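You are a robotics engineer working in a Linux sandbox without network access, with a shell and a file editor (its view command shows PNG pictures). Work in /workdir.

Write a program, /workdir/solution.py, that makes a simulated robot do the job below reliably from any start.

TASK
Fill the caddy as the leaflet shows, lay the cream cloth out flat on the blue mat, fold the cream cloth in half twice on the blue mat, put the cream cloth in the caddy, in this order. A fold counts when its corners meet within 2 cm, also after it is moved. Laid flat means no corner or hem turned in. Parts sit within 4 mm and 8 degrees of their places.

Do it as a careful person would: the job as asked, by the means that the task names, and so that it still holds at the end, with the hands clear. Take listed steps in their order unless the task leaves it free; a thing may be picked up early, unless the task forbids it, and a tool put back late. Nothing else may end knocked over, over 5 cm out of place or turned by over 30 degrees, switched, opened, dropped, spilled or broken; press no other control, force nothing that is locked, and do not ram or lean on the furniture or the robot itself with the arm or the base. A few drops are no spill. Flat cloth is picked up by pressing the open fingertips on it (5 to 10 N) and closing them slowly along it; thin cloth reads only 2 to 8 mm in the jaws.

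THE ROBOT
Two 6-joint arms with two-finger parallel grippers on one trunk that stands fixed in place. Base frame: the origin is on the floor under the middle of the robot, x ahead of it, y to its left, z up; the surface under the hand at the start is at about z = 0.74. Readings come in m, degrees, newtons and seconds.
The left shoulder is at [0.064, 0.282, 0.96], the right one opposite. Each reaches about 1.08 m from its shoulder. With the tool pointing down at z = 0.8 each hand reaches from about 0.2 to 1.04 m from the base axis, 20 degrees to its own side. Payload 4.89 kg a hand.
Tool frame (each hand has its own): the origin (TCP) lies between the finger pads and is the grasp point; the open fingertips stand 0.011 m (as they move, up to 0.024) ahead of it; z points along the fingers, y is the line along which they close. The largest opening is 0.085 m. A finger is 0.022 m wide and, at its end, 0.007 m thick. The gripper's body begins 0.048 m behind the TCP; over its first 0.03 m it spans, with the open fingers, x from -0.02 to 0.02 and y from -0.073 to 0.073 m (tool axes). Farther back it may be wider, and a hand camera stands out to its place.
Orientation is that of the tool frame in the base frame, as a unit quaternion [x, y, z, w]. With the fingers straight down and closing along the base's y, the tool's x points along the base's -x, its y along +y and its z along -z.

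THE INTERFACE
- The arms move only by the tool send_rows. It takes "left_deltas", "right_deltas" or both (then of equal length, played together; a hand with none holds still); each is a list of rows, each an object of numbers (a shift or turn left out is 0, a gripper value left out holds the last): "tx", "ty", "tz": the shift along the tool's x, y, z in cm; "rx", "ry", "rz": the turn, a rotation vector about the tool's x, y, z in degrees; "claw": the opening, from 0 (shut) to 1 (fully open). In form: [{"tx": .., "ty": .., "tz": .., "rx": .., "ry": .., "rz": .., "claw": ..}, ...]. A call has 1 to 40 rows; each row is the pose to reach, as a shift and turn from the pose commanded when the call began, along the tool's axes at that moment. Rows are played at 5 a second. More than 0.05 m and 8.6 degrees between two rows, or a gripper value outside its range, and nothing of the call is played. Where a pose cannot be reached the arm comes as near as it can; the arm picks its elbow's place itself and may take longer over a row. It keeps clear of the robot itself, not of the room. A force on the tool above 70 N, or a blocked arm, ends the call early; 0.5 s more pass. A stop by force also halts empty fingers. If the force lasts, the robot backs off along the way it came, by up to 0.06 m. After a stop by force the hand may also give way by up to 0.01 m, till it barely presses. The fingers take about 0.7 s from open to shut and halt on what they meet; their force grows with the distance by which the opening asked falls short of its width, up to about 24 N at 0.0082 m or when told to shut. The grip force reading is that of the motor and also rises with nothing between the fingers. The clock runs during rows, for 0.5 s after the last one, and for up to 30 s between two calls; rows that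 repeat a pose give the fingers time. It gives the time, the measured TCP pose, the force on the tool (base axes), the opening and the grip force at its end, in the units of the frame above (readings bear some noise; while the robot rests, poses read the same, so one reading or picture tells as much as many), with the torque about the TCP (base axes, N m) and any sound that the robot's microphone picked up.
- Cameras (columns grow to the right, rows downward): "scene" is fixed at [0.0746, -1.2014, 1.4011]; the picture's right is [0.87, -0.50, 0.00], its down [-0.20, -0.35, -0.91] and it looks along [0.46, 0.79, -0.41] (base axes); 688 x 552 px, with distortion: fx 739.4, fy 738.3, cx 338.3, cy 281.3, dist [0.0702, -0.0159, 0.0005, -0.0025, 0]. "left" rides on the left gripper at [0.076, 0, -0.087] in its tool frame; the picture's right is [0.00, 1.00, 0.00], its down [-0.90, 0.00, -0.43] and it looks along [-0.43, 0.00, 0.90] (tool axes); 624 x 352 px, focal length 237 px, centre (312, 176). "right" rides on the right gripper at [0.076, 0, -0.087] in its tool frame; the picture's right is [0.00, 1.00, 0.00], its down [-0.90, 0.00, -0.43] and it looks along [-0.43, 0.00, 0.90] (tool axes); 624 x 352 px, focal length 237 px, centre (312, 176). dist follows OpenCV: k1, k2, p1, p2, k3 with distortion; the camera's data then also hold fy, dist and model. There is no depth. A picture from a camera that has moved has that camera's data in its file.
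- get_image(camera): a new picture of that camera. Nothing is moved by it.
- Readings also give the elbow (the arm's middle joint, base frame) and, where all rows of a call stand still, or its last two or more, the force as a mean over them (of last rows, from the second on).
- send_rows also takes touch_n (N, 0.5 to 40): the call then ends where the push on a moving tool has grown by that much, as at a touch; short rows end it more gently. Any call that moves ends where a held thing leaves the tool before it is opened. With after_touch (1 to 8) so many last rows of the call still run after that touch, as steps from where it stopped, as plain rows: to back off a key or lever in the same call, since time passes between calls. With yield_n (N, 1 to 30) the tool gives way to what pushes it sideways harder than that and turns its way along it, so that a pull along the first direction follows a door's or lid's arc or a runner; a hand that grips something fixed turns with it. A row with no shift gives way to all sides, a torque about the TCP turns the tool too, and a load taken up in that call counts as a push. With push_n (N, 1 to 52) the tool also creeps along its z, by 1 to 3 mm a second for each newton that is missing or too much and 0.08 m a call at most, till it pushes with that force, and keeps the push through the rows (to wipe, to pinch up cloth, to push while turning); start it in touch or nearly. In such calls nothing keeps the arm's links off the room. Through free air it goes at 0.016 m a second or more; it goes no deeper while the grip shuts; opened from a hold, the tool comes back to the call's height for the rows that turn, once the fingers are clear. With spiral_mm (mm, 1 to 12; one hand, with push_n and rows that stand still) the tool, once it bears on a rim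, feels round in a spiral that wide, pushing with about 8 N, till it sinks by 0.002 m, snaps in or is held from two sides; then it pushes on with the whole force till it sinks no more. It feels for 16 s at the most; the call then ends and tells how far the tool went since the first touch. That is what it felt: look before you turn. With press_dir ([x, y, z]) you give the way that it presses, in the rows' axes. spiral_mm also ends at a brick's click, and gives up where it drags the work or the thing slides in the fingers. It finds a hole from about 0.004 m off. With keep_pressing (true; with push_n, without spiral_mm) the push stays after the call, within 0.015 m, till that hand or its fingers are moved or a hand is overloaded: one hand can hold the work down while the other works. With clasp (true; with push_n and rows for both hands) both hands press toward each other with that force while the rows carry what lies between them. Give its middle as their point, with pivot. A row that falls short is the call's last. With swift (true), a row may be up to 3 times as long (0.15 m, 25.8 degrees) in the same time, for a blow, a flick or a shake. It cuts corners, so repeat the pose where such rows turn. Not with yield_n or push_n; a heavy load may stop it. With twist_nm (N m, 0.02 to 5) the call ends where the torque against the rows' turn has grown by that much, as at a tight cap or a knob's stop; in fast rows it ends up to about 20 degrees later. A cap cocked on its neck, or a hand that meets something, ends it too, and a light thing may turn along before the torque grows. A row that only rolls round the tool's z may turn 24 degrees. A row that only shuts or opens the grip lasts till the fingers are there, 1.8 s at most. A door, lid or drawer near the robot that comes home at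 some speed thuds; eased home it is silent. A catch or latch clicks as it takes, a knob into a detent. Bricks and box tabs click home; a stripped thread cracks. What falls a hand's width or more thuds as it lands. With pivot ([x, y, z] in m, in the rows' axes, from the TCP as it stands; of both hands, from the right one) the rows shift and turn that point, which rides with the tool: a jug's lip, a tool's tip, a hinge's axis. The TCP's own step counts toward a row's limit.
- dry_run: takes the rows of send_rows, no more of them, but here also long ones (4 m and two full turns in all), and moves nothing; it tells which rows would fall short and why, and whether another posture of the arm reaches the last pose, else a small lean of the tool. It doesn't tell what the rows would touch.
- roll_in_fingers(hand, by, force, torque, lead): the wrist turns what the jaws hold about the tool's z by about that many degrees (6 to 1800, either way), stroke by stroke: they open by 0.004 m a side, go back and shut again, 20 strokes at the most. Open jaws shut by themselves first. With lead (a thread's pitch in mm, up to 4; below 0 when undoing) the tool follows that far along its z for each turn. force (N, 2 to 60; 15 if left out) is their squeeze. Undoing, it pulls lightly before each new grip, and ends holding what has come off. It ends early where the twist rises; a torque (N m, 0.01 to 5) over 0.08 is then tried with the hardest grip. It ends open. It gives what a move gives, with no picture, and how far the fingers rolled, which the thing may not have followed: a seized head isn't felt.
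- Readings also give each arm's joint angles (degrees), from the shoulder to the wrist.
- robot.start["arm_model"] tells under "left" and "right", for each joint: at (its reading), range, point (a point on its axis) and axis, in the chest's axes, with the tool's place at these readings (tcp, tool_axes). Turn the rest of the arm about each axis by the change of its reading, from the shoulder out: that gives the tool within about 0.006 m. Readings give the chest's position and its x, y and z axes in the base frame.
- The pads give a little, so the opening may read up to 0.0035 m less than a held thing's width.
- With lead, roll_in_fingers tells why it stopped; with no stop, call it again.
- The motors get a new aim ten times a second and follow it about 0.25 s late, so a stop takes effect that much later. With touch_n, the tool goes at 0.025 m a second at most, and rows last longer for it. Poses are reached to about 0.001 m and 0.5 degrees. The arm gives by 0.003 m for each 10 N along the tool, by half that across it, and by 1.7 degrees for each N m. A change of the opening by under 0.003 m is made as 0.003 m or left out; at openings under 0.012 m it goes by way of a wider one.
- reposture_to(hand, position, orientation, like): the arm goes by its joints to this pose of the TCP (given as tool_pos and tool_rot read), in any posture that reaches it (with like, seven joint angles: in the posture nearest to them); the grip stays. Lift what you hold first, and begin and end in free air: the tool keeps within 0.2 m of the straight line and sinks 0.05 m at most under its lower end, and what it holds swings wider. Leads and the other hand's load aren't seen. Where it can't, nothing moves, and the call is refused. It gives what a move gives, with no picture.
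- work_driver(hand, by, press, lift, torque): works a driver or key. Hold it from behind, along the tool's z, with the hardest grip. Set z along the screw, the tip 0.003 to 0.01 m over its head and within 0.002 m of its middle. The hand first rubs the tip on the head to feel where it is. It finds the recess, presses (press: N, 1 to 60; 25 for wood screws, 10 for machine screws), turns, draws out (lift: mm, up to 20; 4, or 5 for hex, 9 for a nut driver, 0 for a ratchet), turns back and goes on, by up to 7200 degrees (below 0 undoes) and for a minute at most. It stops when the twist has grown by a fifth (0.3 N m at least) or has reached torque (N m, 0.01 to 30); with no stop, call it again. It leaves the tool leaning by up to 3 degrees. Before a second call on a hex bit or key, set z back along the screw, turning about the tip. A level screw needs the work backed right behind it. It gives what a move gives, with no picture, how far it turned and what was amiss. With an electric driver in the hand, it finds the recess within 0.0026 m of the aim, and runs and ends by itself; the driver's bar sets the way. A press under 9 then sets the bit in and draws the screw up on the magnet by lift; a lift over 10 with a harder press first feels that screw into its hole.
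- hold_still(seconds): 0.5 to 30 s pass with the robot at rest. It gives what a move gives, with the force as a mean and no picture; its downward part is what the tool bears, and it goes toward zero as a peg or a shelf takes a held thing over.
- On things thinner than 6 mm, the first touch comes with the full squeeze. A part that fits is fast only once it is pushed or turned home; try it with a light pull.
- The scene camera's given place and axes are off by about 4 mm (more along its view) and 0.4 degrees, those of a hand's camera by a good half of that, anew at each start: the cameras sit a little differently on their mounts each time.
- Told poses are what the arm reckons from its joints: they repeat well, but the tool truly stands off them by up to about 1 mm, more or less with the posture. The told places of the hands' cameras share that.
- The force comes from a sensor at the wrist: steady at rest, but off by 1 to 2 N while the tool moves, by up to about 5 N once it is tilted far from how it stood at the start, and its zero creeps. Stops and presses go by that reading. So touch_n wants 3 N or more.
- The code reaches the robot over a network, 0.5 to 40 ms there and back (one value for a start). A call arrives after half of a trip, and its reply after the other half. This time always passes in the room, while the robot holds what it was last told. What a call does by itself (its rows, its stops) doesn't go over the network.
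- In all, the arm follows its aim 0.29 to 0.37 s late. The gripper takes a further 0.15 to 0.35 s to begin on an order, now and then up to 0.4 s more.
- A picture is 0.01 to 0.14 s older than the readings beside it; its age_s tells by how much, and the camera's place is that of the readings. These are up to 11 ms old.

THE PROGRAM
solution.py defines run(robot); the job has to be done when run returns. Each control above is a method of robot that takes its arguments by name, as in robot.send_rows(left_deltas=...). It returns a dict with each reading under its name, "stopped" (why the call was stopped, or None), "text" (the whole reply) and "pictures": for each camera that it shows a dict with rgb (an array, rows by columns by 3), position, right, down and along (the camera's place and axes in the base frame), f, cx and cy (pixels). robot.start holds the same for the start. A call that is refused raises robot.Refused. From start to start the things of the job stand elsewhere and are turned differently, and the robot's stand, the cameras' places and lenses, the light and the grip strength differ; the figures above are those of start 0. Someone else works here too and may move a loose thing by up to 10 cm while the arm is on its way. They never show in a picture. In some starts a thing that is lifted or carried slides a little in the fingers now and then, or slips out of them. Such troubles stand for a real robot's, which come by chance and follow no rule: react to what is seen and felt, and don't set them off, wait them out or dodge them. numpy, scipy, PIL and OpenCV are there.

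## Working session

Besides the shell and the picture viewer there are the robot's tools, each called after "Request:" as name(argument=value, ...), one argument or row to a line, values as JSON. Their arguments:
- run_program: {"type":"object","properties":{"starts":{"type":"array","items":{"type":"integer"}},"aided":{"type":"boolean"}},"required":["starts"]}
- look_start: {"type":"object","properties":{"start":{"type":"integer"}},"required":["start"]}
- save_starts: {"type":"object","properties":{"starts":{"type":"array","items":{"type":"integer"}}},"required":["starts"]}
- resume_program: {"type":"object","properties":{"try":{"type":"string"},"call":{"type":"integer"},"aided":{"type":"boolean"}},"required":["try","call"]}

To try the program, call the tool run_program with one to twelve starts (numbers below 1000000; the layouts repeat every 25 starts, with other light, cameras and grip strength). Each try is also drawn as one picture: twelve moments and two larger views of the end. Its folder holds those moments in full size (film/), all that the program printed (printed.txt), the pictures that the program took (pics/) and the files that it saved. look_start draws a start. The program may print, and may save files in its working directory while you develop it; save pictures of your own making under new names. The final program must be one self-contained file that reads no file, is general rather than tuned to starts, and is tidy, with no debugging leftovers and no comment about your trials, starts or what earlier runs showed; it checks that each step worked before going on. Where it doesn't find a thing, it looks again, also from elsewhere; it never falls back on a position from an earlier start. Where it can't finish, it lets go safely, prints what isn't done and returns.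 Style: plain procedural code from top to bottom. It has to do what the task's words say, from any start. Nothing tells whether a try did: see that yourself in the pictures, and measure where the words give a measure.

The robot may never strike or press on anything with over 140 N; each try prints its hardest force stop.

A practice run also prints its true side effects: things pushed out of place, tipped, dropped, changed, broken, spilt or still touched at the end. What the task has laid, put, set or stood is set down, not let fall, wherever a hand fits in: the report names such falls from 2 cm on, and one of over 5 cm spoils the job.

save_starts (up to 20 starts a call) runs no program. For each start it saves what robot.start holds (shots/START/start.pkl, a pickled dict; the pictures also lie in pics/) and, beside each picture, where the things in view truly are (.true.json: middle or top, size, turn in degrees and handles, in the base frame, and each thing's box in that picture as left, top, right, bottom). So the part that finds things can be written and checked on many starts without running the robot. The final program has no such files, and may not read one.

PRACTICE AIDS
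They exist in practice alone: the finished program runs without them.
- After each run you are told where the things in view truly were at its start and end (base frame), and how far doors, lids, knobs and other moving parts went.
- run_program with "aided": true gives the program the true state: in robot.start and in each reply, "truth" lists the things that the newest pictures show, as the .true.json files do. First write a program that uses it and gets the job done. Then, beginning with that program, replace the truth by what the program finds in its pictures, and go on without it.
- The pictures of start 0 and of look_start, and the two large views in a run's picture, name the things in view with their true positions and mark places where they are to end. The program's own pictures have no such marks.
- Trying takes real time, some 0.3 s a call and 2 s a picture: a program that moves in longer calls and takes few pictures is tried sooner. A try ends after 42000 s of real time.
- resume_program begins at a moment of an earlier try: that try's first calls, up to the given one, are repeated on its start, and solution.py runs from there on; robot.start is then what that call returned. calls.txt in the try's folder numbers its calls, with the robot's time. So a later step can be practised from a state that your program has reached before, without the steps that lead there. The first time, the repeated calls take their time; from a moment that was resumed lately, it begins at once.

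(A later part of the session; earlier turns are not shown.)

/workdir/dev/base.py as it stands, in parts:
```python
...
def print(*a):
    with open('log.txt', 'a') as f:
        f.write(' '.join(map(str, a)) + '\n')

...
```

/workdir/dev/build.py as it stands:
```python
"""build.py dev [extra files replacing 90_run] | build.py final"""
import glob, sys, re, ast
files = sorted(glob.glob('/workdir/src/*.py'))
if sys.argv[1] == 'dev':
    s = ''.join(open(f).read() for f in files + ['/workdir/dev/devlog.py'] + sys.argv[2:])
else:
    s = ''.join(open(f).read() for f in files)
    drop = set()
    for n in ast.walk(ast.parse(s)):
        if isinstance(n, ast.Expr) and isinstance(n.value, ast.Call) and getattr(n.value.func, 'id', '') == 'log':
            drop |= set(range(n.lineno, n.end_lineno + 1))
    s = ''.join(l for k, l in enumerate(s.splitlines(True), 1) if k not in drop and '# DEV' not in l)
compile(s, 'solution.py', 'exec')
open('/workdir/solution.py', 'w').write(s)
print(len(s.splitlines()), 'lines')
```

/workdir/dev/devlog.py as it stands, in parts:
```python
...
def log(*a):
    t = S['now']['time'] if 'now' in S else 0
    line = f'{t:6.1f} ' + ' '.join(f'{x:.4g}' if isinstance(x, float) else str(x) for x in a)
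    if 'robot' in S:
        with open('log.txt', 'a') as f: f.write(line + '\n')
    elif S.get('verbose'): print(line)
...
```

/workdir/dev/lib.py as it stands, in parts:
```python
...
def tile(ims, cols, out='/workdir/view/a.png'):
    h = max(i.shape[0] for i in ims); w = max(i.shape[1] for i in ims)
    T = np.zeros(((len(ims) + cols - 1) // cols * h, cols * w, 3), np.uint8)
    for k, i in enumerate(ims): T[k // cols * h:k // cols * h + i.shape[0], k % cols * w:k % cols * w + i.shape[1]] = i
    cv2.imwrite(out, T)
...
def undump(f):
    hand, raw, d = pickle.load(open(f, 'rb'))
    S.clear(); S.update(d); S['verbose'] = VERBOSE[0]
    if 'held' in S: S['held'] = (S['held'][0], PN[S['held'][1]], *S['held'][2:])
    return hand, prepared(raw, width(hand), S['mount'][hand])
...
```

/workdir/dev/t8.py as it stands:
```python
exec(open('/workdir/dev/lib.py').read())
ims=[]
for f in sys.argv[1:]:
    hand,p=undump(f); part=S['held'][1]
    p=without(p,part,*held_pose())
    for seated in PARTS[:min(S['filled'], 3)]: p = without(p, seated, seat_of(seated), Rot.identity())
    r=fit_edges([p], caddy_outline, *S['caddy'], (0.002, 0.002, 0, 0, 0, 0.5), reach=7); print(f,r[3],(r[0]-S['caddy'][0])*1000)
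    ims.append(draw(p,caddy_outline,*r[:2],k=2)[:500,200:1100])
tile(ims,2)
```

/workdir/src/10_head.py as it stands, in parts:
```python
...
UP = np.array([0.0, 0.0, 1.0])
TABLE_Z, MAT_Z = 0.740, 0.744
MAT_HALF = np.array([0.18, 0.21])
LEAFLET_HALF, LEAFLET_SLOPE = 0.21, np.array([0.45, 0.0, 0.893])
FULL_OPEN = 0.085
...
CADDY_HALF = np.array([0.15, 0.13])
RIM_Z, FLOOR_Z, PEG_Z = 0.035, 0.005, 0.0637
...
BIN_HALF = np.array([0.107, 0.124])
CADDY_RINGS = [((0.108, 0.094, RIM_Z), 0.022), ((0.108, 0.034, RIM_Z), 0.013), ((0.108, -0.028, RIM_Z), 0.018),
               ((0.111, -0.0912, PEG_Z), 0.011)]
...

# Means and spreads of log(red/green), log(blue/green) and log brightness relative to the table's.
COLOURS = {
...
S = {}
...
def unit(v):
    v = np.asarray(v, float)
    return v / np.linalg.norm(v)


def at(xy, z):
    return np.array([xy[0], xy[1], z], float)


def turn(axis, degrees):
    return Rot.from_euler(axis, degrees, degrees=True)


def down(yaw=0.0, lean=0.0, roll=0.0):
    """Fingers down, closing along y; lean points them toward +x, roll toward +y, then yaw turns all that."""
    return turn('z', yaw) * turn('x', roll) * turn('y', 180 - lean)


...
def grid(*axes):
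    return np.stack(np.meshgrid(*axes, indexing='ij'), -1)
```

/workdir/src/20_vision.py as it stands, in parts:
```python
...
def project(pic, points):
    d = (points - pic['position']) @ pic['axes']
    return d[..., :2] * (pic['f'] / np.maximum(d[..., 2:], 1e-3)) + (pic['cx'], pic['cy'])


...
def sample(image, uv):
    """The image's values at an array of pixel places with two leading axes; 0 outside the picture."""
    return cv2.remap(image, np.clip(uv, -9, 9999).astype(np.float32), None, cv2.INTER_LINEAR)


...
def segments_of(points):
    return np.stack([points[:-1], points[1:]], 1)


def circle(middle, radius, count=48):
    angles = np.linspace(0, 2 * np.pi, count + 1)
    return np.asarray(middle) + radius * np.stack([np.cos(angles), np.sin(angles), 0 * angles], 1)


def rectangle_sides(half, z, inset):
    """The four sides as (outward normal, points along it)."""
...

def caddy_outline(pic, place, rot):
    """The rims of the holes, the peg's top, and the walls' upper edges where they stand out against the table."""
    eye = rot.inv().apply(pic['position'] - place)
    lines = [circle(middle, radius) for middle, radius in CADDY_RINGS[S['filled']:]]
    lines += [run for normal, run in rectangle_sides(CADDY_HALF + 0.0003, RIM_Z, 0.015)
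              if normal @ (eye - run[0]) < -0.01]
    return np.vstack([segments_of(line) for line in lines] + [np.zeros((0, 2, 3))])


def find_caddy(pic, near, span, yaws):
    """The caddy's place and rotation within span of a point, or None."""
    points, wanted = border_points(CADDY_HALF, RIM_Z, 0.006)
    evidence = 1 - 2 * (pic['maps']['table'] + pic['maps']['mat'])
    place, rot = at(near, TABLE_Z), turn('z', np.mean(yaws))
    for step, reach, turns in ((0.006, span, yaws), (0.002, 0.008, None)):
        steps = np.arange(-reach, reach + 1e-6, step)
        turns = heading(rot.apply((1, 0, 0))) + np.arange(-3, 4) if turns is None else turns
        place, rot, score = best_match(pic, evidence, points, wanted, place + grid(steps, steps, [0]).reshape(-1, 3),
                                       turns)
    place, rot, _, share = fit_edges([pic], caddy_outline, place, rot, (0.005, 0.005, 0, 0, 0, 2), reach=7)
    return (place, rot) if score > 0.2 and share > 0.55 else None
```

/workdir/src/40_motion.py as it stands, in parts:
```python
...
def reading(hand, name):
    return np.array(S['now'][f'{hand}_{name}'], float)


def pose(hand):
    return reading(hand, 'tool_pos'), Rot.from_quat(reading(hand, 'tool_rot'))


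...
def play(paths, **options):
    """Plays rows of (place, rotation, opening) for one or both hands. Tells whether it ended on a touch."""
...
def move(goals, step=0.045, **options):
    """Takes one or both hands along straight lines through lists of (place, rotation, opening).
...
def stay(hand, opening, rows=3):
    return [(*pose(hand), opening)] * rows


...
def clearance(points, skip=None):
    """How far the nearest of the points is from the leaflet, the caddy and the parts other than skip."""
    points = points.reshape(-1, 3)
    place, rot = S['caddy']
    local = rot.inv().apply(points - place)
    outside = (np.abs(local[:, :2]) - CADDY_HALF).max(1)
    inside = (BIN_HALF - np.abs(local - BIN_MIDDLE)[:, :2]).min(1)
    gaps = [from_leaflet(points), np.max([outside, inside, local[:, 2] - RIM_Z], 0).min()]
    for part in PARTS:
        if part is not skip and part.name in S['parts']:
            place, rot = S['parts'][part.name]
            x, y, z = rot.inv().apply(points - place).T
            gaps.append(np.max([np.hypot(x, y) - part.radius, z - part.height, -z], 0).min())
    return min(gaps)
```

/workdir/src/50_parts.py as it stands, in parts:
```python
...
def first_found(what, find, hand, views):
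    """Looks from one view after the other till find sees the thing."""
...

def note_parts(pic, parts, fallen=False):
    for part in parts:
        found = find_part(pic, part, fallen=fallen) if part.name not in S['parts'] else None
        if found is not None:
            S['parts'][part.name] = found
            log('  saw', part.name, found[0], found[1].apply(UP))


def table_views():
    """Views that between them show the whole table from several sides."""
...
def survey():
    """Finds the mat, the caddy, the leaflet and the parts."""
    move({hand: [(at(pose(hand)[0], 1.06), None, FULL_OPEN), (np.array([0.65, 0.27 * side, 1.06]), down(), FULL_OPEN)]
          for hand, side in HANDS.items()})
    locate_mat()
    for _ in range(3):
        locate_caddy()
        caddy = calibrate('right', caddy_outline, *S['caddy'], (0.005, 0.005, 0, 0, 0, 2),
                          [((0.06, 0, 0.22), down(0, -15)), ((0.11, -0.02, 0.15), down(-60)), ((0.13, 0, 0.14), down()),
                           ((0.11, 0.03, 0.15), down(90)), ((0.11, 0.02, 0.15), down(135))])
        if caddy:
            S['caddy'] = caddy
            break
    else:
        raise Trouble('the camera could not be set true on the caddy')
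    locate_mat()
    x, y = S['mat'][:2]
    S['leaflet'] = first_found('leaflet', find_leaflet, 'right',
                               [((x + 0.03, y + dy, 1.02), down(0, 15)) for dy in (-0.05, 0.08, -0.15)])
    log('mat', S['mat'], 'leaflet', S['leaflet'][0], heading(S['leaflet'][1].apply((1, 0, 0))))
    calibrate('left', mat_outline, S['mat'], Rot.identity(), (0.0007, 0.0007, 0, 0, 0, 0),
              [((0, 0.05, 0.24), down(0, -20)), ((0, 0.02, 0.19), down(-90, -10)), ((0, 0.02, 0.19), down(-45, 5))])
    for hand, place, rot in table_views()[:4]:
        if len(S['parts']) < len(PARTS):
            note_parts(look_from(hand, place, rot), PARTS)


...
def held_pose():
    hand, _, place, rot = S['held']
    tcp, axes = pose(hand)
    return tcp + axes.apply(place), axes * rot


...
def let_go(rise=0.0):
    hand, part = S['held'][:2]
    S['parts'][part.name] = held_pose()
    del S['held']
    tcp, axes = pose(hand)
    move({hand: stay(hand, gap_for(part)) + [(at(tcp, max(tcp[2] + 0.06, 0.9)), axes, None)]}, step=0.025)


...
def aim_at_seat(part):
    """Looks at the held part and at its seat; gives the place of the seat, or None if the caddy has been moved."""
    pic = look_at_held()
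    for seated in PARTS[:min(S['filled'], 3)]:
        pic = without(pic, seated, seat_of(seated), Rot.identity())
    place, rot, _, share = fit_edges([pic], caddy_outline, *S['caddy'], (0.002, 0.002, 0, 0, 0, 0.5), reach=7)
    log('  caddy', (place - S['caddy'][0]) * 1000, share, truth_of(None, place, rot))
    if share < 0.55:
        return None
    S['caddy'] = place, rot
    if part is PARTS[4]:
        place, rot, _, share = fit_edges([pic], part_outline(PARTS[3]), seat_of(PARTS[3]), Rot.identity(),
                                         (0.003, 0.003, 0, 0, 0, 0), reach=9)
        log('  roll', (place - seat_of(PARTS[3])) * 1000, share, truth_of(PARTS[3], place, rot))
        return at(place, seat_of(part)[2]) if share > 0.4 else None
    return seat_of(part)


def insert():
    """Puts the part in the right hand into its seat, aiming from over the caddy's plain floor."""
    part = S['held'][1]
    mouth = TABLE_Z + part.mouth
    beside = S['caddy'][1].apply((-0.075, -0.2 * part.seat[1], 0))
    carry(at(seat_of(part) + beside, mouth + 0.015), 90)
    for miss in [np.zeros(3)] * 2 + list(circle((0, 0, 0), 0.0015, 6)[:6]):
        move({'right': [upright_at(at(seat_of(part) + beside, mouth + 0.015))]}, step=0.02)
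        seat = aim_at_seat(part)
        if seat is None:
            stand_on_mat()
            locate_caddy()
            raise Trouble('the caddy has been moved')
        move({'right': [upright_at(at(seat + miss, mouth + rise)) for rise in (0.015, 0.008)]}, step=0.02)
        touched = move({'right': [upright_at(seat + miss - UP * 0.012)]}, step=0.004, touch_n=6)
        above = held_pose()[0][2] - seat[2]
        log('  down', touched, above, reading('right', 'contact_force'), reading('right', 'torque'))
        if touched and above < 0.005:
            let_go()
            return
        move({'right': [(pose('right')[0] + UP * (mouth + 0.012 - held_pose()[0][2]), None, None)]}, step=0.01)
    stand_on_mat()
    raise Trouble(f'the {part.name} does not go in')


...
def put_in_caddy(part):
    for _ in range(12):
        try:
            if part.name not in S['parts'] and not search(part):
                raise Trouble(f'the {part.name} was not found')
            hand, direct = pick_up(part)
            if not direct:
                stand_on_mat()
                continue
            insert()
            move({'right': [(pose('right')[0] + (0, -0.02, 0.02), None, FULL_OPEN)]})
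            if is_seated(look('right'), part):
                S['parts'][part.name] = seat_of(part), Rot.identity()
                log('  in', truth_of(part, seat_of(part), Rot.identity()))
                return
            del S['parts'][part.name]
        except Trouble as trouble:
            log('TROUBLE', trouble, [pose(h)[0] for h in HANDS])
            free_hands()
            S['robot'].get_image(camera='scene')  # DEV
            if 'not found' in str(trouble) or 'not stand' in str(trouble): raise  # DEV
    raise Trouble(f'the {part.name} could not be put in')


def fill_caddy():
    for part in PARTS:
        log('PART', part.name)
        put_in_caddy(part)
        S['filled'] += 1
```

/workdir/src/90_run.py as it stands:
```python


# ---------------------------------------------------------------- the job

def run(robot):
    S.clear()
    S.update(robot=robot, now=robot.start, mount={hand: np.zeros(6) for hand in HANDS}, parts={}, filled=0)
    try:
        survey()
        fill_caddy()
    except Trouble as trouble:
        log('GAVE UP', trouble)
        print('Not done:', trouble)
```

```bash
cd /workdir; python3 - <<'E'
f='src/10_head.py'; s=open(f).read()
a=s.index('CADDY_RINGS'); b=s.index('# Means and spreads')
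s=s[:a]+'''HOLES = [((0.108, 0.094, RIM_Z), 0.022), ((0.108, 0.034, RIM_Z), 0.013), ((0.108, -0.028, RIM_Z), 0.018)]
PEG, PEG_RADIUS = np.array([0.111, -0.0914, 0.0]), 0.0153

# A part is a body of revolution made of convex pieces, each a list of (height, radius) in mm.
# grip: height of the TCP on it; seat: its foot's place in the caddy; mouth: the height at which it enters.
Part = namedtuple('Part', 'name colours pieces height radius grip seat mouth')
PARTS = BOTTLE, STICK, BRUSH, ROLL, STOPPER = [
    Part('starch bottle', ('blue', 'white'),
         [[(0, 20.7), (84.8, 20.8), (89.8, 19.2), (100, 12)], [(104, 13.3), (124.5, 13.3), (126, 12)]],
         0.126, 0.021, 0.084, (0.108, 0.094, FLOOR_Z), RIM_Z),
    Part('stain stick', ('yellow',), [[(0, 10), (1.8, 11.7), (63, 11.7)], [(63, 12.2), (90.7, 12.2), (92.2, 10.7)]],
         0.092, 0.012, 0.075, (0.108, 0.034, FLOOR_Z), RIM_Z),
    Part('clothes brush', ('brown', 'dark'),
         [[(0, 13), (3.6, 16.5), (32, 16.5), (45, 11.7)], [(45, 11.7), (62, 11.7)],
          [(62, 11.7), (72.6, 17.8), (81.8, 17.8)], [(81.8, 17.2), (105.6, 20.4)]],
         0.106, 0.020, 0.085, (0.108, -0.028, FLOOR_Z), RIM_Z),
    Part('lint roll', ('green',), [[(0, 21.8), (100, 21.8)], [(99.5, 15.5), (99.6, 15.5)]],
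         0.100, 0.022, 0.080, PEG + UP * FLOOR_Z, PEG_Z),
    Part('stopper', ('orange',), [[(0, 14), (14, 14)], [(14, 23.5), (23.5, 23.5), (25, 22)]],
         0.025, 0.0235, 0.036, PEG + UP * (FLOOR_Z + 0.086), FLOOR_Z + 0.100),
]

'''+s[b:]
s=s.replace("LEAFLET_HALF, LEAFLET_SLOPE","CLOTH_SIZE = np.array([0.282, 0.340])\nLEAFLET_HALF, LEAFLET_SLOPE")
open(f,'w').write(s)
f='src/20_vision.py'; s=open(f).read()
a=s.index('def caddy_outline'); b=s.index('def find_caddy')
s=s[:a]+'''def caddy_outline(pic, place, rot):
    """The rims of the empty holes, the bare peg, and the walls' edges that stand out against the table."""
    eye = rot.inv().apply(pic['position'] - place)
    lines = [circle(middle, radius) for middle, radius in HOLES[S['filled']:]]
    if S['filled'] <= len(HOLES):
        lines.append(circle(PEG + UP * PEG_Z, 0.011))
        toward = (eye - PEG) * (1, 1, 0)
        if np.linalg.norm(toward) > 0.04:
            spread = np.degrees(np.arccos(PEG_RADIUS / np.linalg.norm(toward)))
            lines += [PEG + turn('z', angle).apply(unit(toward)) * PEG_RADIUS + np.outer(np.linspace(0.025, 0.057, 13), UP)
                      for angle in (-spread, spread)]
    lines += [run - UP * RIM_Z * (normal @ (eye - run[0]) > 0)
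              for normal, run in rectangle_sides(CADDY_HALF + 0.0002, RIM_Z, 0.015)]
    return np.vstack([segments_of(line) for line in lines])


'''+s[b:]
open(f,'w').write(s)
E
sed -i 's/PARTS\[3\]/ROLL/g; s/PARTS\[4\]/STOPPER/g' src/50_parts.py
python3 dev/t8.py $(for s in 0 3 5 21; do ls runs/030_start$s/d*held* | sed -n 9p; done)
cat > dev/t11.py <<'E'
exec(open('/workdir/dev/lib.py').read())
ims=[]
for f in ('runs/030_start0/d012_survey.pkl','runs/030_start3/d012_survey.pkl','runs/030_start5/d012_survey.pkl','runs/030_start21/d012_survey.pkl'):
    f=sorted(glob.glob(f.split('/d0')[0]+'/d*survey*'))[0]
    hand,p=undump(f); m=S['mat']
    G=grid(m[0]+np.arange(-.26,.2,.001),m[1]+np.arange(-.0,.62,.001),[.742])[:,:,0]; uv=project(p,G)
    ims.append(sample(p['rgb'],uv)[...,::-1].astype(np.uint8))
    ims.append(np.uint8(255*np.dstack([sample(p['maps'][k],uv) for k in ('white','cloth','table')])))
    t=p['tint']; st=(t[...,0]>.6)&(t[...,1]>-.35); print(t[st].mean(0),t[st].std(0),st.sum())
tile([cv2.resize(i,None,fx=.7,fy=.7) for i in ims],4)
E
python3 dev/t11.py
```

```text
runs/030_start0/d033_look_at_held.pkl 0.7625 [-0.1452  0.4108  0.    ]
runs/030_start3/d034_look_at_held.pkl 0.6751592356687898 [-0.2242  0.0709  0.    ]
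runs/030_start5/d035_look_at_held.pkl 0.825 [-0.3326  0.0599  0.    ]
runs/030_start21/d034_look_at_held.pkl 0.7974683544303798 [0.2265 0.3196 0.    ]
[ 0.72   -0.2063 -0.0291] [0.0594 0.0146 0.0858] 514
[ 0.7185 -0.2096 -0.249 ] [0.0726 0.0297 0.1946] 451
[ 0.6893 -0.2027 -0.0145] [0.0457 0.0198 0.0883] 503
[ 0.7557 -0.2027 -0.074 ] [0.0729 0.0272 0.0974] 655
```

View /workdir/view/a.png

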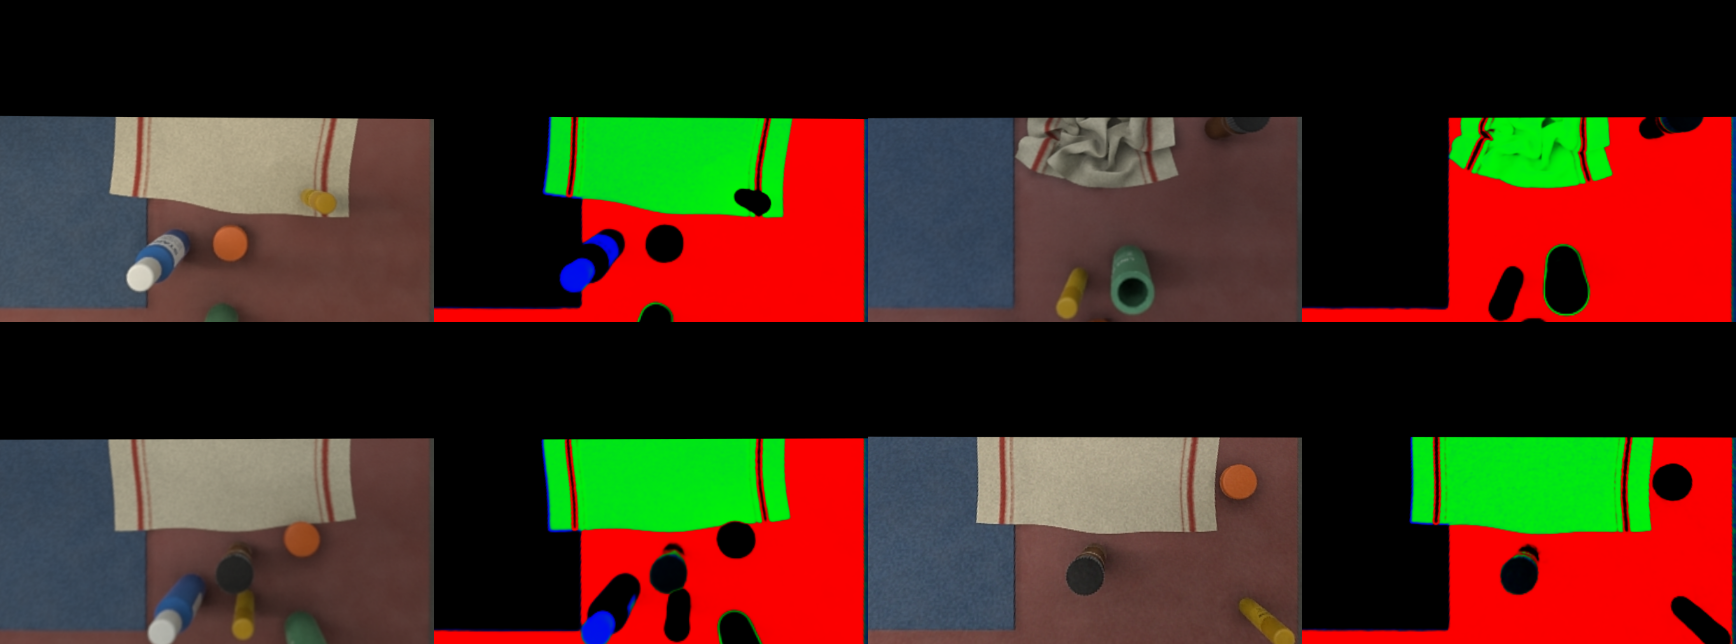

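```bash
cd /workdir; cat > src/35_findcloth.py <<'E'


# ---------------------------------------------------------------- finding the cloth

def cloth_outline(pic):
    """The outline of the cloth on the table and the mat, as points a millimetre apart; None if it isn't seen."""
    points = S['mat'] + grid(np.arange(-0.215, 0.3, 0.001), np.arange(-0.23, 0.62, 0.001), [0])[:, :, 0]
    maps = {name: sample(values * pic['clear'], project(pic, points)) for name, values in pic['maps'].items()}
    on_mat = (np.abs(points - S['mat'])[..., :2] < MAT_HALF - 0.003).all(-1)
    cover = maps['cloth'] + on_mat * (maps['table'] + maps['orange'] + maps['brown'] + 0.5 * maps['white'])
    mask = cv2.morphologyEx(np.uint8(cover > 0.5), cv2.MORPH_OPEN, np.ones((3, 3)))
    mask = cv2.morphologyEx(mask, cv2.MORPH_CLOSE, cv2.getStructuringElement(cv2.MORPH_ELLIPSE, (25, 25)))
    contours, _ = cv2.findContours(mask, cv2.RETR_EXTERNAL, cv2.CHAIN_APPROX_NONE)
    contour = max(contours, key=cv2.contourArea, default=None)
    if contour is None or cv2.contourArea(contour) < 5000:
        return None
    return points[contour[:, 0, 1], contour[:, 0, 0], :2]


def area_of(outline):
    return cv2.contourArea(np.float32(outline))
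E
python3 - <<'E'
f='src/40_motion.py'; s=open(f).read()
s=s.replace("the leaflet, the caddy and the parts other than skip","the leaflet, the caddy, a heap of cloth and the parts but skip")
s=s.replace('''    for part in PARTS:
        if part is not skip''','''    if area_of(S['cloth']) < 0.7 * CLOTH_SIZE.prod():
        low, high = at(S['cloth'].min(0), 0), at(S['cloth'].max(0), TABLE_Z + 0.05)
        gaps.append(np.maximum(low - points, points - high).max(1).min())
    for part in PARTS:
        if part is not skip''')
open(f,'w').write(s)
f='src/50_parts.py'; s=open(f).read()
s=s.replace('''    for hand, place, rot in table_views()[:4]:''','''    locate_cloth()
    for hand, place, rot in table_views()[:4]:''')
s=s.replace('''def note_parts(''','''def locate_cloth():
    x, y = S['mat'][:2]
    S['cloth'] = first_found('cloth', cloth_outline, 'left',
                             [((x + dx, y + dy, 1.02), down(0, -20)) for dx, dy in ((-0.02, 0.33), (0, 0.1), (0.1, 0.4))])


def note_parts(''')
s=s.replace('''        if touched and above < 0.005:
            let_go()
            return
''','''        if touched and above > 0.003:
            push_home(seat)
        if touched and held_pose()[0][2] - seat[2] < 0.003:
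            let_go()
            return
''')
s=s.replace('''def insert():''','''def push_home(seat):
    """Pushes on the held part, giving way sideways, for as long as it sinks toward its seat."""
    for _ in range(8):
        before = pose('right')[0][2]
        play({'right': stay('right', None, 6)}, push_n=10, yield_n=1.5)
        log('  push', held_pose()[0] - seat, reading('right', 'contact_force'), reading('right', 'torque'))
        if before - pose('right')[0][2] < 0.001 or held_pose()[0][2] < seat[2]:
            break
    move({'right': [(pose('right')[0] + UP * 0.0003 * reading('right', 'contact_force')[2], None, None)]})


def insert():''')
s=s.replace("list(circle((0, 0, 0), 0.0015, 6)[:6])","list(circle((0, 0, 0), 0.001, 4)[:4])")
s=s.replace("if 'not found' in str(trouble) or 'not stand' in str(trouble): raise","if any(t in str(trouble) for t in ('not found', 'not stand', 'not go in', 'caddy has')): raise")
open(f,'w').write(s)
f='src/90_run.py'; s=open(f).read()
s=s.replace("        fill_caddy()\n","        fill_caddy()\n        locate_cloth()\n")
open(f,'w').write(s)
E
python3 dev/build.py dev
```

```text
1031 lines
```

Request:
run_program(
  starts=[1,2,3,6,7,15,16,18],
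  aided=true,
)

```text
start 1: the program ran to its end; ended at 293 s after 174 calls; force stops 0; side effects: none; picture: runs/031_start1/film.png
truly, at the start (base frame, m): blue starch bottle middle [0.764, 0.367, 0.803], turned 92.0 degrees; yellow stain stick middle [0.902, 0.242, 0.786], turned 147.0 degrees; round clothes brush middle [0.96, 0.225, 0.793], turned -110.0 degrees; green lint roll middle [0.907, 0.462, 0.79], turned 139.0 degrees; orange stopper middle [0.849, 0.361, 0.752], turned -87.0 degrees; cream cloth middle [0.571, 0.369, 0.739], its own corners [[0.441, 0.545, 0.711], [0.441, 0.204, 0.714], [0.708, 0.199, 0.746], [0.704, 0.54, 0.741]], 99% lying open; blue mat top [0.675, -0.005, 0.744], turned -90.0 degrees; caddy top [0.623, -0.375, 0.744], turned -90.0 degrees; caddy middle [0.66, -0.375, 0.772], turned -90.0 degrees
truly, at the end (base frame, m): blue starch bottle middle [0.768, -0.282, 0.808], turned 136.0 degrees; yellow stain stick middle [0.768, -0.341, 0.791], turned -169.0 degrees; round clothes brush middle [0.768, -0.402, 0.798], turned -64.0 degrees; green lint roll middle [0.674, 0.015, 0.794], turned -172.0 degrees; orange stopper middle [0.849, 0.361, 0.752], turned -87.0 degrees; cream cloth middle [0.571, 0.369, 0.739], its own corners [[0.441, 0.545, 0.711], [0.441, 0.204, 0.714], [0.708, 0.199, 0.746], [0.704, 0.54, 0.741]], 99% lying open; blue mat top [0.675, -0.005, 0.744], turned -90.0 degrees; caddy top [0.623, -0.375, 0.744], turned -90.0 degrees; leaflet middle [1.024, -0.075, 0.873], turned -96.0 degrees; caddy middle [0.66, -0.375, 0.772], turned -90.0 degrees
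Not done: the lint roll does not go in

start 2: the program ran to its end; ended at 288 s after 170 calls; force stops 0; side effects: none; picture: runs/031_start2/film.png
truly, at the start (base frame, m): blue starch bottle middle [0.777, 0.313, 0.803], turned -34.0 degrees; yellow stain stick middle [0.881, 0.375, 0.786], turned 103.0 degrees; round clothes brush middle [0.865, 0.235, 0.793], turned -140.0 degrees; green lint roll middle [1.036, 0.256, 0.79], turned 7.0 degrees; orange stopper middle [0.704, 0.453, 0.752], turned 163.0 degrees; cream cloth middle [0.638, 0.274, 0.752], its own corners [[0.55, 0.393, 0.743], [0.557, 0.166, 0.741], [0.689, 0.156, 0.741], [0.715, 0.388, 0.741]], 41% lying open; blue mat top [0.725, -0.055, 0.744], turned -90.0 degrees; caddy top [0.673, -0.425, 0.744], turned -90.0 degrees; caddy middle [0.71, -0.425, 0.772], turned -90.0 degrees
truly, at the end (base frame, m): blue starch bottle middle [0.818, -0.332, 0.808], turned 10.0 degrees; yellow stain stick middle [0.818, -0.391, 0.791], turned 148.0 degrees; round clothes brush middle [0.818, -0.452, 0.798], turned -95.0 degrees; green lint roll middle [0.725, -0.035, 0.794], turned 54.0 degrees; orange stopper middle [0.704, 0.453, 0.752], turned 163.0 degrees; cream cloth middle [0.638, 0.274, 0.752], its own corners [[0.55, 0.393, 0.743], [0.557, 0.166, 0.741], [0.689, 0.156, 0.741], [0.715, 0.388, 0.741]], 41% lying open; blue mat top [0.725, -0.055, 0.744], turned -90.0 degrees; caddy top [0.673, -0.425, 0.744], turned -90.0 degrees; leaflet middle [1.06, -0.077, 0.873], turned -89.0 degrees; caddy middle [0.71, -0.425, 0.772], turned -90.0 degrees
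Not done: the lint roll does not go in

start 3: the program ran to its end; ended at 289 s after 172 calls; force stops 0; side effects: none; picture: runs/031_start3/film.png
truly, at the start (base frame, m): blue starch bottle middle [0.954, 0.144, 0.803], turned -94.0 degrees; yellow stain stick middle [0.859, 0.247, 0.786], turned 133.0 degrees; round clothes brush middle [0.648, 0.442, 0.793], turned -176.0 degrees; green lint roll middle [0.838, 0.319, 0.79], turned -29.0 degrees; orange stopper middle [0.938, 0.276, 0.752], turned 30.0 degrees; cream cloth middle [0.638, 0.274, 0.752], its own corners [[0.55, 0.393, 0.743], [0.557, 0.166, 0.741], [0.689, 0.156, 0.741], [0.715, 0.388, 0.741]], 41% lying open; blue mat top [0.725, -0.055, 0.744], turned -90.0 degrees; caddy top [0.673, -0.425, 0.744], turned -90.0 degrees; caddy middle [0.71, -0.425, 0.772], turned -90.0 degrees
truly, at the end (base frame, m): blue starch bottle middle [0.818, -0.332, 0.808], turned -49.0 degrees; yellow stain stick middle [0.818, -0.392, 0.791], turned 179.0 degrees; round clothes brush middle [0.818, -0.452, 0.798], turned -131.0 degrees; green lint roll middle [0.724, -0.034, 0.794], turned 18.0 degrees; orange stopper middle [0.938, 0.276, 0.752], turned 30.0 degrees; cream cloth middle [0.638, 0.274, 0.752], its own corners [[0.55, 0.393, 0.743], [0.557, 0.166, 0.741], [0.689, 0.156, 0.741], [0.715, 0.388, 0.741]], 41% lying open; blue mat top [0.725, -0.055, 0.744], turned -90.0 degrees; caddy top [0.673, -0.425, 0.744], turned -90.0 degrees; leaflet middle [1.066, -0.131, 0.873], turned -103.0 degrees; caddy middle [0.71, -0.425, 0.772], turned -90.0 degrees
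Not done: the lint roll does not go in

start 6: the program ran to its end; ended at 34 s after 21 calls; force stops 0; side effects: none; picture: runs/031_start6/film.png
truly, at the start (base frame, m): blue starch bottle middle [1.03, 0.228, 0.803], turned 91.0 degrees; yellow stain stick middle [0.815, 0.379, 0.786], turned 153.0 degrees; round clothes brush middle [0.958, 0.242, 0.793], turned 84.0 degrees; green lint roll middle [0.954, 0.357, 0.79], turned 74.0 degrees; orange stopper middle [0.817, 0.234, 0.752], turned -113.0 degrees; cream cloth middle [0.666, 0.322, 0.739], its own corners [[0.543, 0.481, 0.688], [0.544, 0.143, 0.73], [0.819, 0.182, 0.742], [0.781, 0.501, 0.741]], 93% lying open; blue mat top [0.775, -0.055, 0.744], turned -90.0 degrees; caddy top [0.723, -0.425, 0.744], turned -90.0 degrees; caddy middle [0.76, -0.425, 0.772], turned -90.0 degrees
truly, at the end (base frame, m): blue starch bottle middle [1.03, 0.228, 0.803], turned 91.0 degrees; yellow stain stick middle [0.815, 0.379, 0.786], turned 153.0 degrees; round clothes brush middle [0.958, 0.242, 0.793], turned 84.0 degrees; green lint roll middle [0.954, 0.357, 0.79], turned 74.0 degrees; orange stopper middle [0.817, 0.234, 0.752], turned -113.0 degrees; cream cloth middle [0.666, 0.322, 0.739], its own corners [[0.543, 0.481, 0.688], [0.544, 0.143, 0.73], [0.819, 0.182, 0.742], [0.781, 0.501, 0.741]], 93% lying open; blue mat top [0.775, -0.055, 0.744], turned -90.0 degrees; caddy top [0.723, -0.425, 0.744], turned -90.0 degrees; caddy middle [0.76, -0.425, 0.772], turned -90.0 degrees; leaflet middle [1.134, -0.143, 0.873], turned -92.0 degrees
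Not done: the left hand fell short of its goal

start 7: the program ran to its end; ended at 341 s after 201 calls; force stops 0; side effects: none; picture: runs/031_start7/film.png
truly, at the start (base frame, m): blue starch bottle middle [0.774, 0.258, 0.803], turned -73.0 degrees; yellow stain stick middle [0.764, 0.402, 0.786], turned -116.0 degrees; round clothes brush middle [0.853, 0.402, 0.793], turned 63.0 degrees; green lint roll middle [0.734, 0.169, 0.79], turned -22.0 degrees; orange stopper middle [0.87, 0.218, 0.752], turned -172.0 degrees; cream cloth middle [0.564, 0.284, 0.738], its own corners [[0.443, 0.468, 0.712], [0.446, 0.127, 0.695], [0.69, 0.106, 0.741], [0.705, 0.447, 0.741]], 95% lying open; blue mat top [0.675, -0.105, 0.744], turned -90.0 degrees; caddy top [0.623, -0.475, 0.744], turned -90.0 degrees; caddy middle [0.66, -0.475, 0.772], turned -90.0 degrees; leaflet middle [1.021, -0.072, 0.873], turned -91.0 degrees
truly, at the end (base frame, m): blue starch bottle middle [0.768, -0.382, 0.808], turned -27.0 degrees; yellow stain stick middle [0.768, -0.441, 0.791], turned -71.0 degrees; round clothes brush middle [0.768, -0.502, 0.798], turned 108.0 degrees; green lint roll middle [0.675, -0.085, 0.794], turned 18.0 degrees; orange stopper middle [0.87, 0.218, 0.752], turned -172.0 degrees; cream cloth middle [0.564, 0.284, 0.738], its own corners [[0.443, 0.468, 0.712], [0.446, 0.127, 0.695], [0.69, 0.106, 0.741], [0.705, 0.447, 0.741]], 95% lying open; blue mat top [0.675, -0.105, 0.744], turned -90.0 degrees; caddy top [0.623, -0.475, 0.744], turned -90.0 degrees; leaflet middle [1.021, -0.072, 0.873], turned -91.0 degrees; caddy middle [0.66, -0.475, 0.772], turned -90.0 degrees
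Not done: the lint roll does not go in

start 15: the program ran to its end; ended at 284 s after 172 calls; force stops 0; side effects: none; picture: runs/031_start15/film.png
truly, at the start (base frame, m): blue starch bottle middle [0.714, 0.342, 0.803], turned -151.0 degrees; yellow stain stick middle [0.89, 0.136, 0.786], turned -57.0 degrees; round clothes brush middle [0.693, 0.441, 0.793], turned 14.0 degrees; green lint roll middle [0.846, 0.286, 0.79], turned -158.0 degrees; orange stopper middle [0.78, 0.184, 0.752], turned -115.0 degrees; cream cloth middle [0.564, 0.229, 0.739], its own corners [[0.443, 0.411, 0.71], [0.448, 0.07, 0.696], [0.693, 0.054, 0.745], [0.702, 0.389, 0.741]], 94% lying open; blue mat top [0.675, -0.105, 0.744], turned -90.0 degrees; caddy top [0.623, -0.475, 0.744], turned -90.0 degrees; caddy middle [0.66, -0.475, 0.772], turned -90.0 degrees
truly, at the end (base frame, m): blue starch bottle middle [0.768, -0.382, 0.808], turned -105.0 degrees; yellow stain stick middle [0.768, -0.441, 0.791], turned -13.0 degrees; round clothes brush middle [0.768, -0.502, 0.798], turned 59.0 degrees; green lint roll middle [0.675, -0.084, 0.794], turned -114.0 degrees; orange stopper middle [0.78, 0.184, 0.752], turned -115.0 degrees; cream cloth middle [0.564, 0.229, 0.738], its own corners [[0.443, 0.411, 0.71], [0.448, 0.07, 0.696], [0.693, 0.054, 0.745], [0.702, 0.393, 0.741]], 94% lying open; blue mat top [0.675, -0.105, 0.744], turned -90.0 degrees; caddy top [0.623, -0.475, 0.744], turned -90.0 degrees; leaflet middle [1.017, -0.215, 0.873], turned -97.0 degrees; caddy middle [0.66, -0.475, 0.772], turned -90.0 degrees
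Not done: the lint roll does not go in

start 16: the program ran to its end; ended at 302 s after 173 calls; force stops 0; side effects: none; picture: runs/031_start16/film.png
truly, at the start (base frame, m): blue starch bottle middle [0.666, 0.182, 0.803], turned -107.0 degrees; yellow stain stick middle [0.9, 0.141, 0.786], turned -97.0 degrees; round clothes brush middle [0.694, 0.106, 0.793], turned 63.0 degrees; green lint roll middle [0.816, 0.159, 0.79], turned 112.0 degrees; orange stopper middle [0.673, 0.359, 0.752], turned -168.0 degrees; cream cloth middle [0.527, 0.213, 0.741], its own corners [[0.398, 0.401, 0.739], [0.39, 0.061, 0.714], [0.655, 0.049, 0.746], [0.656, 0.346, 0.771]], 95% lying open; blue mat top [0.625, -0.155, 0.744], turned -90.0 degrees; caddy top [0.573, -0.525, 0.744], turned -90.0 degrees; caddy middle [0.61, -0.525, 0.772], turned -90.0 degrees; leaflet middle [0.971, -0.317, 0.873], turned -92.0 degrees
truly, at the end (base frame, m): blue starch bottle middle [0.718, -0.432, 0.808], turned -63.0 degrees; yellow stain stick middle [0.718, -0.491, 0.791], turned -51.0 degrees; round clothes brush middle [0.718, -0.552, 0.798], turned 107.0 degrees; green lint roll middle [0.625, -0.134, 0.794], turned 162.0 degrees; orange stopper middle [0.673, 0.359, 0.752], turned -168.0 degrees; cream cloth middle [0.528, 0.213, 0.741], its own corners [[0.398, 0.401, 0.739], [0.39, 0.061, 0.714], [0.655, 0.049, 0.747], [0.656, 0.346, 0.771]], 95% lying open; blue mat top [0.625, -0.155, 0.744], turned -90.0 degrees; caddy top [0.573, -0.525, 0.744], turned -90.0 degrees; leaflet middle [0.971, -0.317, 0.873], turned -92.0 degrees; caddy middle [0.61, -0.525, 0.772], turned -90.0 degrees
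Not done: the lint roll does not go in

start 18: the program ran to its end; ended at 34 s after 21 calls; force stops 0; side effects: none; picture: runs/031_start18/film.png
truly, at the start (base frame, m): blue starch bottle middle [0.941, 0.138, 0.803], turned 56.0 degrees; yellow stain stick middle [0.891, 0.354, 0.786], turned -137.0 degrees; round clothes brush middle [0.9, 0.267, 0.793], turned 124.0 degrees; green lint roll middle [0.96, 0.354, 0.79], turned 3.0 degrees; orange stopper middle [0.848, 0.174, 0.752], turned -172.0 degrees; cream cloth middle [0.667, 0.247, 0.739], its own corners [[0.544, 0.43, 0.715], [0.547, 0.09, 0.698], [0.795, 0.07, 0.745], [0.809, 0.411, 0.741]], 96% lying open; blue mat top [0.775, -0.105, 0.744], turned -90.0 degrees; caddy top [0.723, -0.475, 0.744], turned -90.0 degrees
truly, at the end (base frame, m): blue starch bottle middle [0.941, 0.138, 0.803], turned 56.0 degrees; yellow stain stick middle [0.891, 0.354, 0.786], turned -137.0 degrees; round clothes brush middle [0.9, 0.267, 0.793], turned 124.0 degrees; green lint roll middle [0.96, 0.354, 0.79], turned 3.0 degrees; orange stopper middle [0.848, 0.174, 0.752], turned -172.0 degrees; cream cloth middle [0.667, 0.247, 0.739], its own corners [[0.544, 0.43, 0.715], [0.547, 0.09, 0.698], [0.795, 0.07, 0.745], [0.809, 0.411, 0.741]], 96% lying open; blue mat top [0.775, -0.105, 0.744], turned -90.0 degrees; caddy top [0.723, -0.475, 0.744], turned -90.0 degrees; caddy middle [0.76, -0.475, 0.772], turned -90.0 degrees; leaflet middle [1.132, -0.101, 0.873], turned -96.0 degrees
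Not done: the left hand fell short of its goal
```

```bash
cd /workdir; for s in 1 2; do grep -A26 "PART lint" runs/031_start$s/log.txt | tail -16 | cut -c1-150; done; grep -h "  push" runs/031_*/log.txt | awk '{print $5,$6}' | head -0; grep -h "TROUBLE\|short\|NOT SEEN" runs/031_*/log.txt | cut -c1-200; for s in 3 7 15 16; do grep "  push" runs/031_start$s/log.txt | head -4 | cut -c1-120; done
```

```text
 219.3   carry 0.02
 225.0    in hand 0.5819 0.5791
 225.0   held [-0.6789  1.3836 -0.4864] [-0.0004 -0.0046  1.    ] | err [-0.5  0.  -0.2] tilt 0
 225.0   caddy [-0.1929  0.2827  0.    ] 0.9216 | err [-0.7  0.1  0. ] tilt 0
 228.8   down True 0.05219 [-1.2 -0.4  1.7] [ 0.   -0.09  0.  ]
 230.6   push [0.     0.0002 0.0521] [-2.2 -0.1  8.8] [-0.01  0.03  0.01]
 233.9    in hand 0.6758 0.6129
 233.9   held [-0.0754  0.1475 -0.323 ] [0.0018 0.0031 1.    ] | err [-1.1  0.3 -0.5] tilt 0
 233.9   caddy [-0.1938  0.0019  0.    ] 0.8758 | err [-0.9  0.1  0. ] tilt 0
 237.9   down True 0.05177 [-0.4  0.5  1.3] [-0.04 -0.09 -0.01]
 239.7   push [-0.0001 -0.      0.0518] [-1.3 -0.8 10.4] [-0.06  0.01  0.01]
 243.1    in hand 0.7078 0.6151
 243.1   held [0.3233 0.3941 0.0708] [ 0.0027 -0.0035  1.    ] | err [-0.3  0.5 -0.9] tilt 0
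 243.1   caddy [0.4519 0.0949 0.    ] 0.8831 | err [-0.4  0.2  0. ] tilt 0
 246.8   down True 0.05163 [-1.1  1.1  0.6] [-0.15 -0.09 -0.01]
 248.6   push [ 0.0002 -0.0003  0.0517] [-1.6 -0.8 10.2] [-0.09 -0.05  0.01]
 215.9   carry 0.02
 221.5    in hand 0.6157 0.6544
 221.5   held [ 0.6622  0.9947 -0.4425] [-0.0041 -0.0004  1.    ] | err [ 0.2 -0.1 -0.1] tilt 0
 221.5   caddy [0.0409 0.3561 0.    ] 0.8105 | err [0.2 0.3 0. ] tilt 0
 225.5   down True 0.05195 [-0.2  0.1  0.4] [-0.02  0.    0.03]
 227.3   push [ 0.0007 -0.0002  0.0519] [-0.5 -1.   9.2] [-0.11 -0.05  0.03]
 230.6    in hand 0.6793 0.6496
 230.6   held [-0.0514 -0.1349 -0.0217] [0.0011 0.0057 1.    ] | err [-0.2 -0.3 -0.4] tilt 0
 230.6   caddy [-0.1272 -0.1291  0.    ] 0.8693 | err [0.1 0.1 0. ] tilt 0
 234.3   down True 0.05223 [-0.3  0.5  1.1] [-0.1  -0.03  0.04]
 236.1   push [0.0006 0.0002 0.0522] [-1.5  0.7  9.6] [-0.07  0.09  0.04]
 239.4    in hand 0.5967 0.6087
 239.4   held [ 0.177  -0.0459  1.1023] [ 0.0016 -0.0083  1.    ] | err [-0.4 -1.1  0.6] tilt 1
 239.4   caddy [0.3096 0.2093 0.    ] 0.7403 | err [0.4 0.3 0. ] tilt 0
 243.2   down True 0.05333 [-0.6  0.4  0.8] [-0.09  0.04  0.05]
 245.1   push [0.0007 0.0005 0.0533] [-2.1  0.7  9.5] [-0.06  0.11  0.04]
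 290.5 TROUBLE the lint roll does not go in [array([0.5997, 0.3947, 0.98  ]), array([0.6745, 0.0142, 0.9003])]
 282.2 TROUBLE the lint roll does not go in [array([0.5998, 0.2953, 0.98  ]), array([ 0.675 , -0.0857,  0.9001])]
 300.1 TROUBLE the lint roll does not go in [array([0.5999, 0.2456, 0.9798]), array([ 0.6253, -0.1356,  0.9004])]
  33.6 short left [-0.0221  0.0551  0.0115] time: 33.6
  33.6 GAVE UP the left hand fell short of its goal
 285.9 TROUBLE the lint roll does not go in [array([0.5997, 0.3454, 0.9798]), array([ 0.7251, -0.0357,  0.9004])]
 286.7 TROUBLE the lint roll does not go in [array([0.5998, 0.3461, 0.9801]), array([ 0.7243, -0.0351,  0.8998])]
  33.8 short left [-0.0139  0.0311  0.0067] time: 33.8
  33.8 GAVE UP the left hand fell short of its goal
 192.8 TROUBLE the lint roll is no longer there [array([0.7332, 0.1687, 0.8897]), array([ 0.7683, -0.5224,  0.9197])]
 203.1 TROUBLE the lint roll is no longer there [array([0.733 , 0.1689, 0.8899]), array([ 0.7685, -0.5222,  0.9298])]
 211.8 TROUBLE the lint roll is no longer there [array([0.7323, 0.1699, 0.8896]), array([ 0.7685, -0.5222,  0.9298])]
 220.6 TROUBLE the lint roll is no longer there [array([0.7325, 0.1701, 0.8902]), array([ 0.7685, -0.5222,  0.9298])]
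 229.5 TROUBLE the lint roll is no longer there [array([0.7328, 0.1695, 0.8897]), array([ 0.7685, -0.5222,  0.9298])]
 338.4 TROUBLE the lint roll does not go in [array([0.6001, 0.2955, 0.98  ]), array([ 0.6757, -0.0856,  0.9001])]
 226.1   push [-0.      0.0007  0.0515] [ 0.8 -0.9  8.4] [-0.02  0.12 -0.01]
 235.1   push [ 0.0006 -0.      0.0516] [-0.6  0.1  8.2] [0.05 0.22 0.01]
 244.3   push [0.0003 0.0002 0.0519] [-0.3  0.4  8.1] [0.   0.26 0.  ]
 253.4   push [0.0003 0.0003 0.0516] [ 0.2 -1.2  8.1] [0.1  0.12 0.02]
 277.6   push [-0.0002 -0.0003  0.0518] [-1.2  0.7  7.9] [ 0.02  0.09 -0.01]
 286.7   push [ 0.0001 -0.0002  0.0519] [ 0.2 -1.1  9.4] [-0.1  -0.04  0.  ]
 295.9   push [ 0.0004 -0.0003  0.0519] [-1.7  0.7 10. ] [0.09 0.19 0.  ]
 305.2   push [0.0002 0.0008 0.0518] [-1.6  0.6  9.9] [ 0.04  0.12 -0.02]
 223.4   push [-0.0001 -0.0001  0.0512] [-0.9  0.9 10.3] [0.06 0.26 0.  ]
 232.2   push [-0.0005  0.0002  0.0509] [-0.9  0.1  8.4] [ 0.04  0.14 -0.02]
 241.2   push [0.     0.0007 0.0508] [1.6 0.6 8.7] [0.03 0.03 0.  ]
 250.1   push [0.     0.0013 0.0519] [-1.3  0.3 10.1] [-0.03  0.22 -0.02]
  91.6   push [-0.0004  0.0021  0.0035] [ 0.4  1.5 -1.7] [ 0.05  0.07 -0.01]
  93.5   push [-0.0003  0.0029 -0.0085] [ 0.6  1.8 10.2] [-0.17  0.13  0.  ]
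 237.2   push [ 0.0003 -0.0005  0.0523] [-0.3  2.4 10.5] [-0.01  0.09  0.  ]
 246.8   push [ 0.0002 -0.0002  0.0511] [1.3 1.  7.4] [-0.14 -0.07 -0.01]
```

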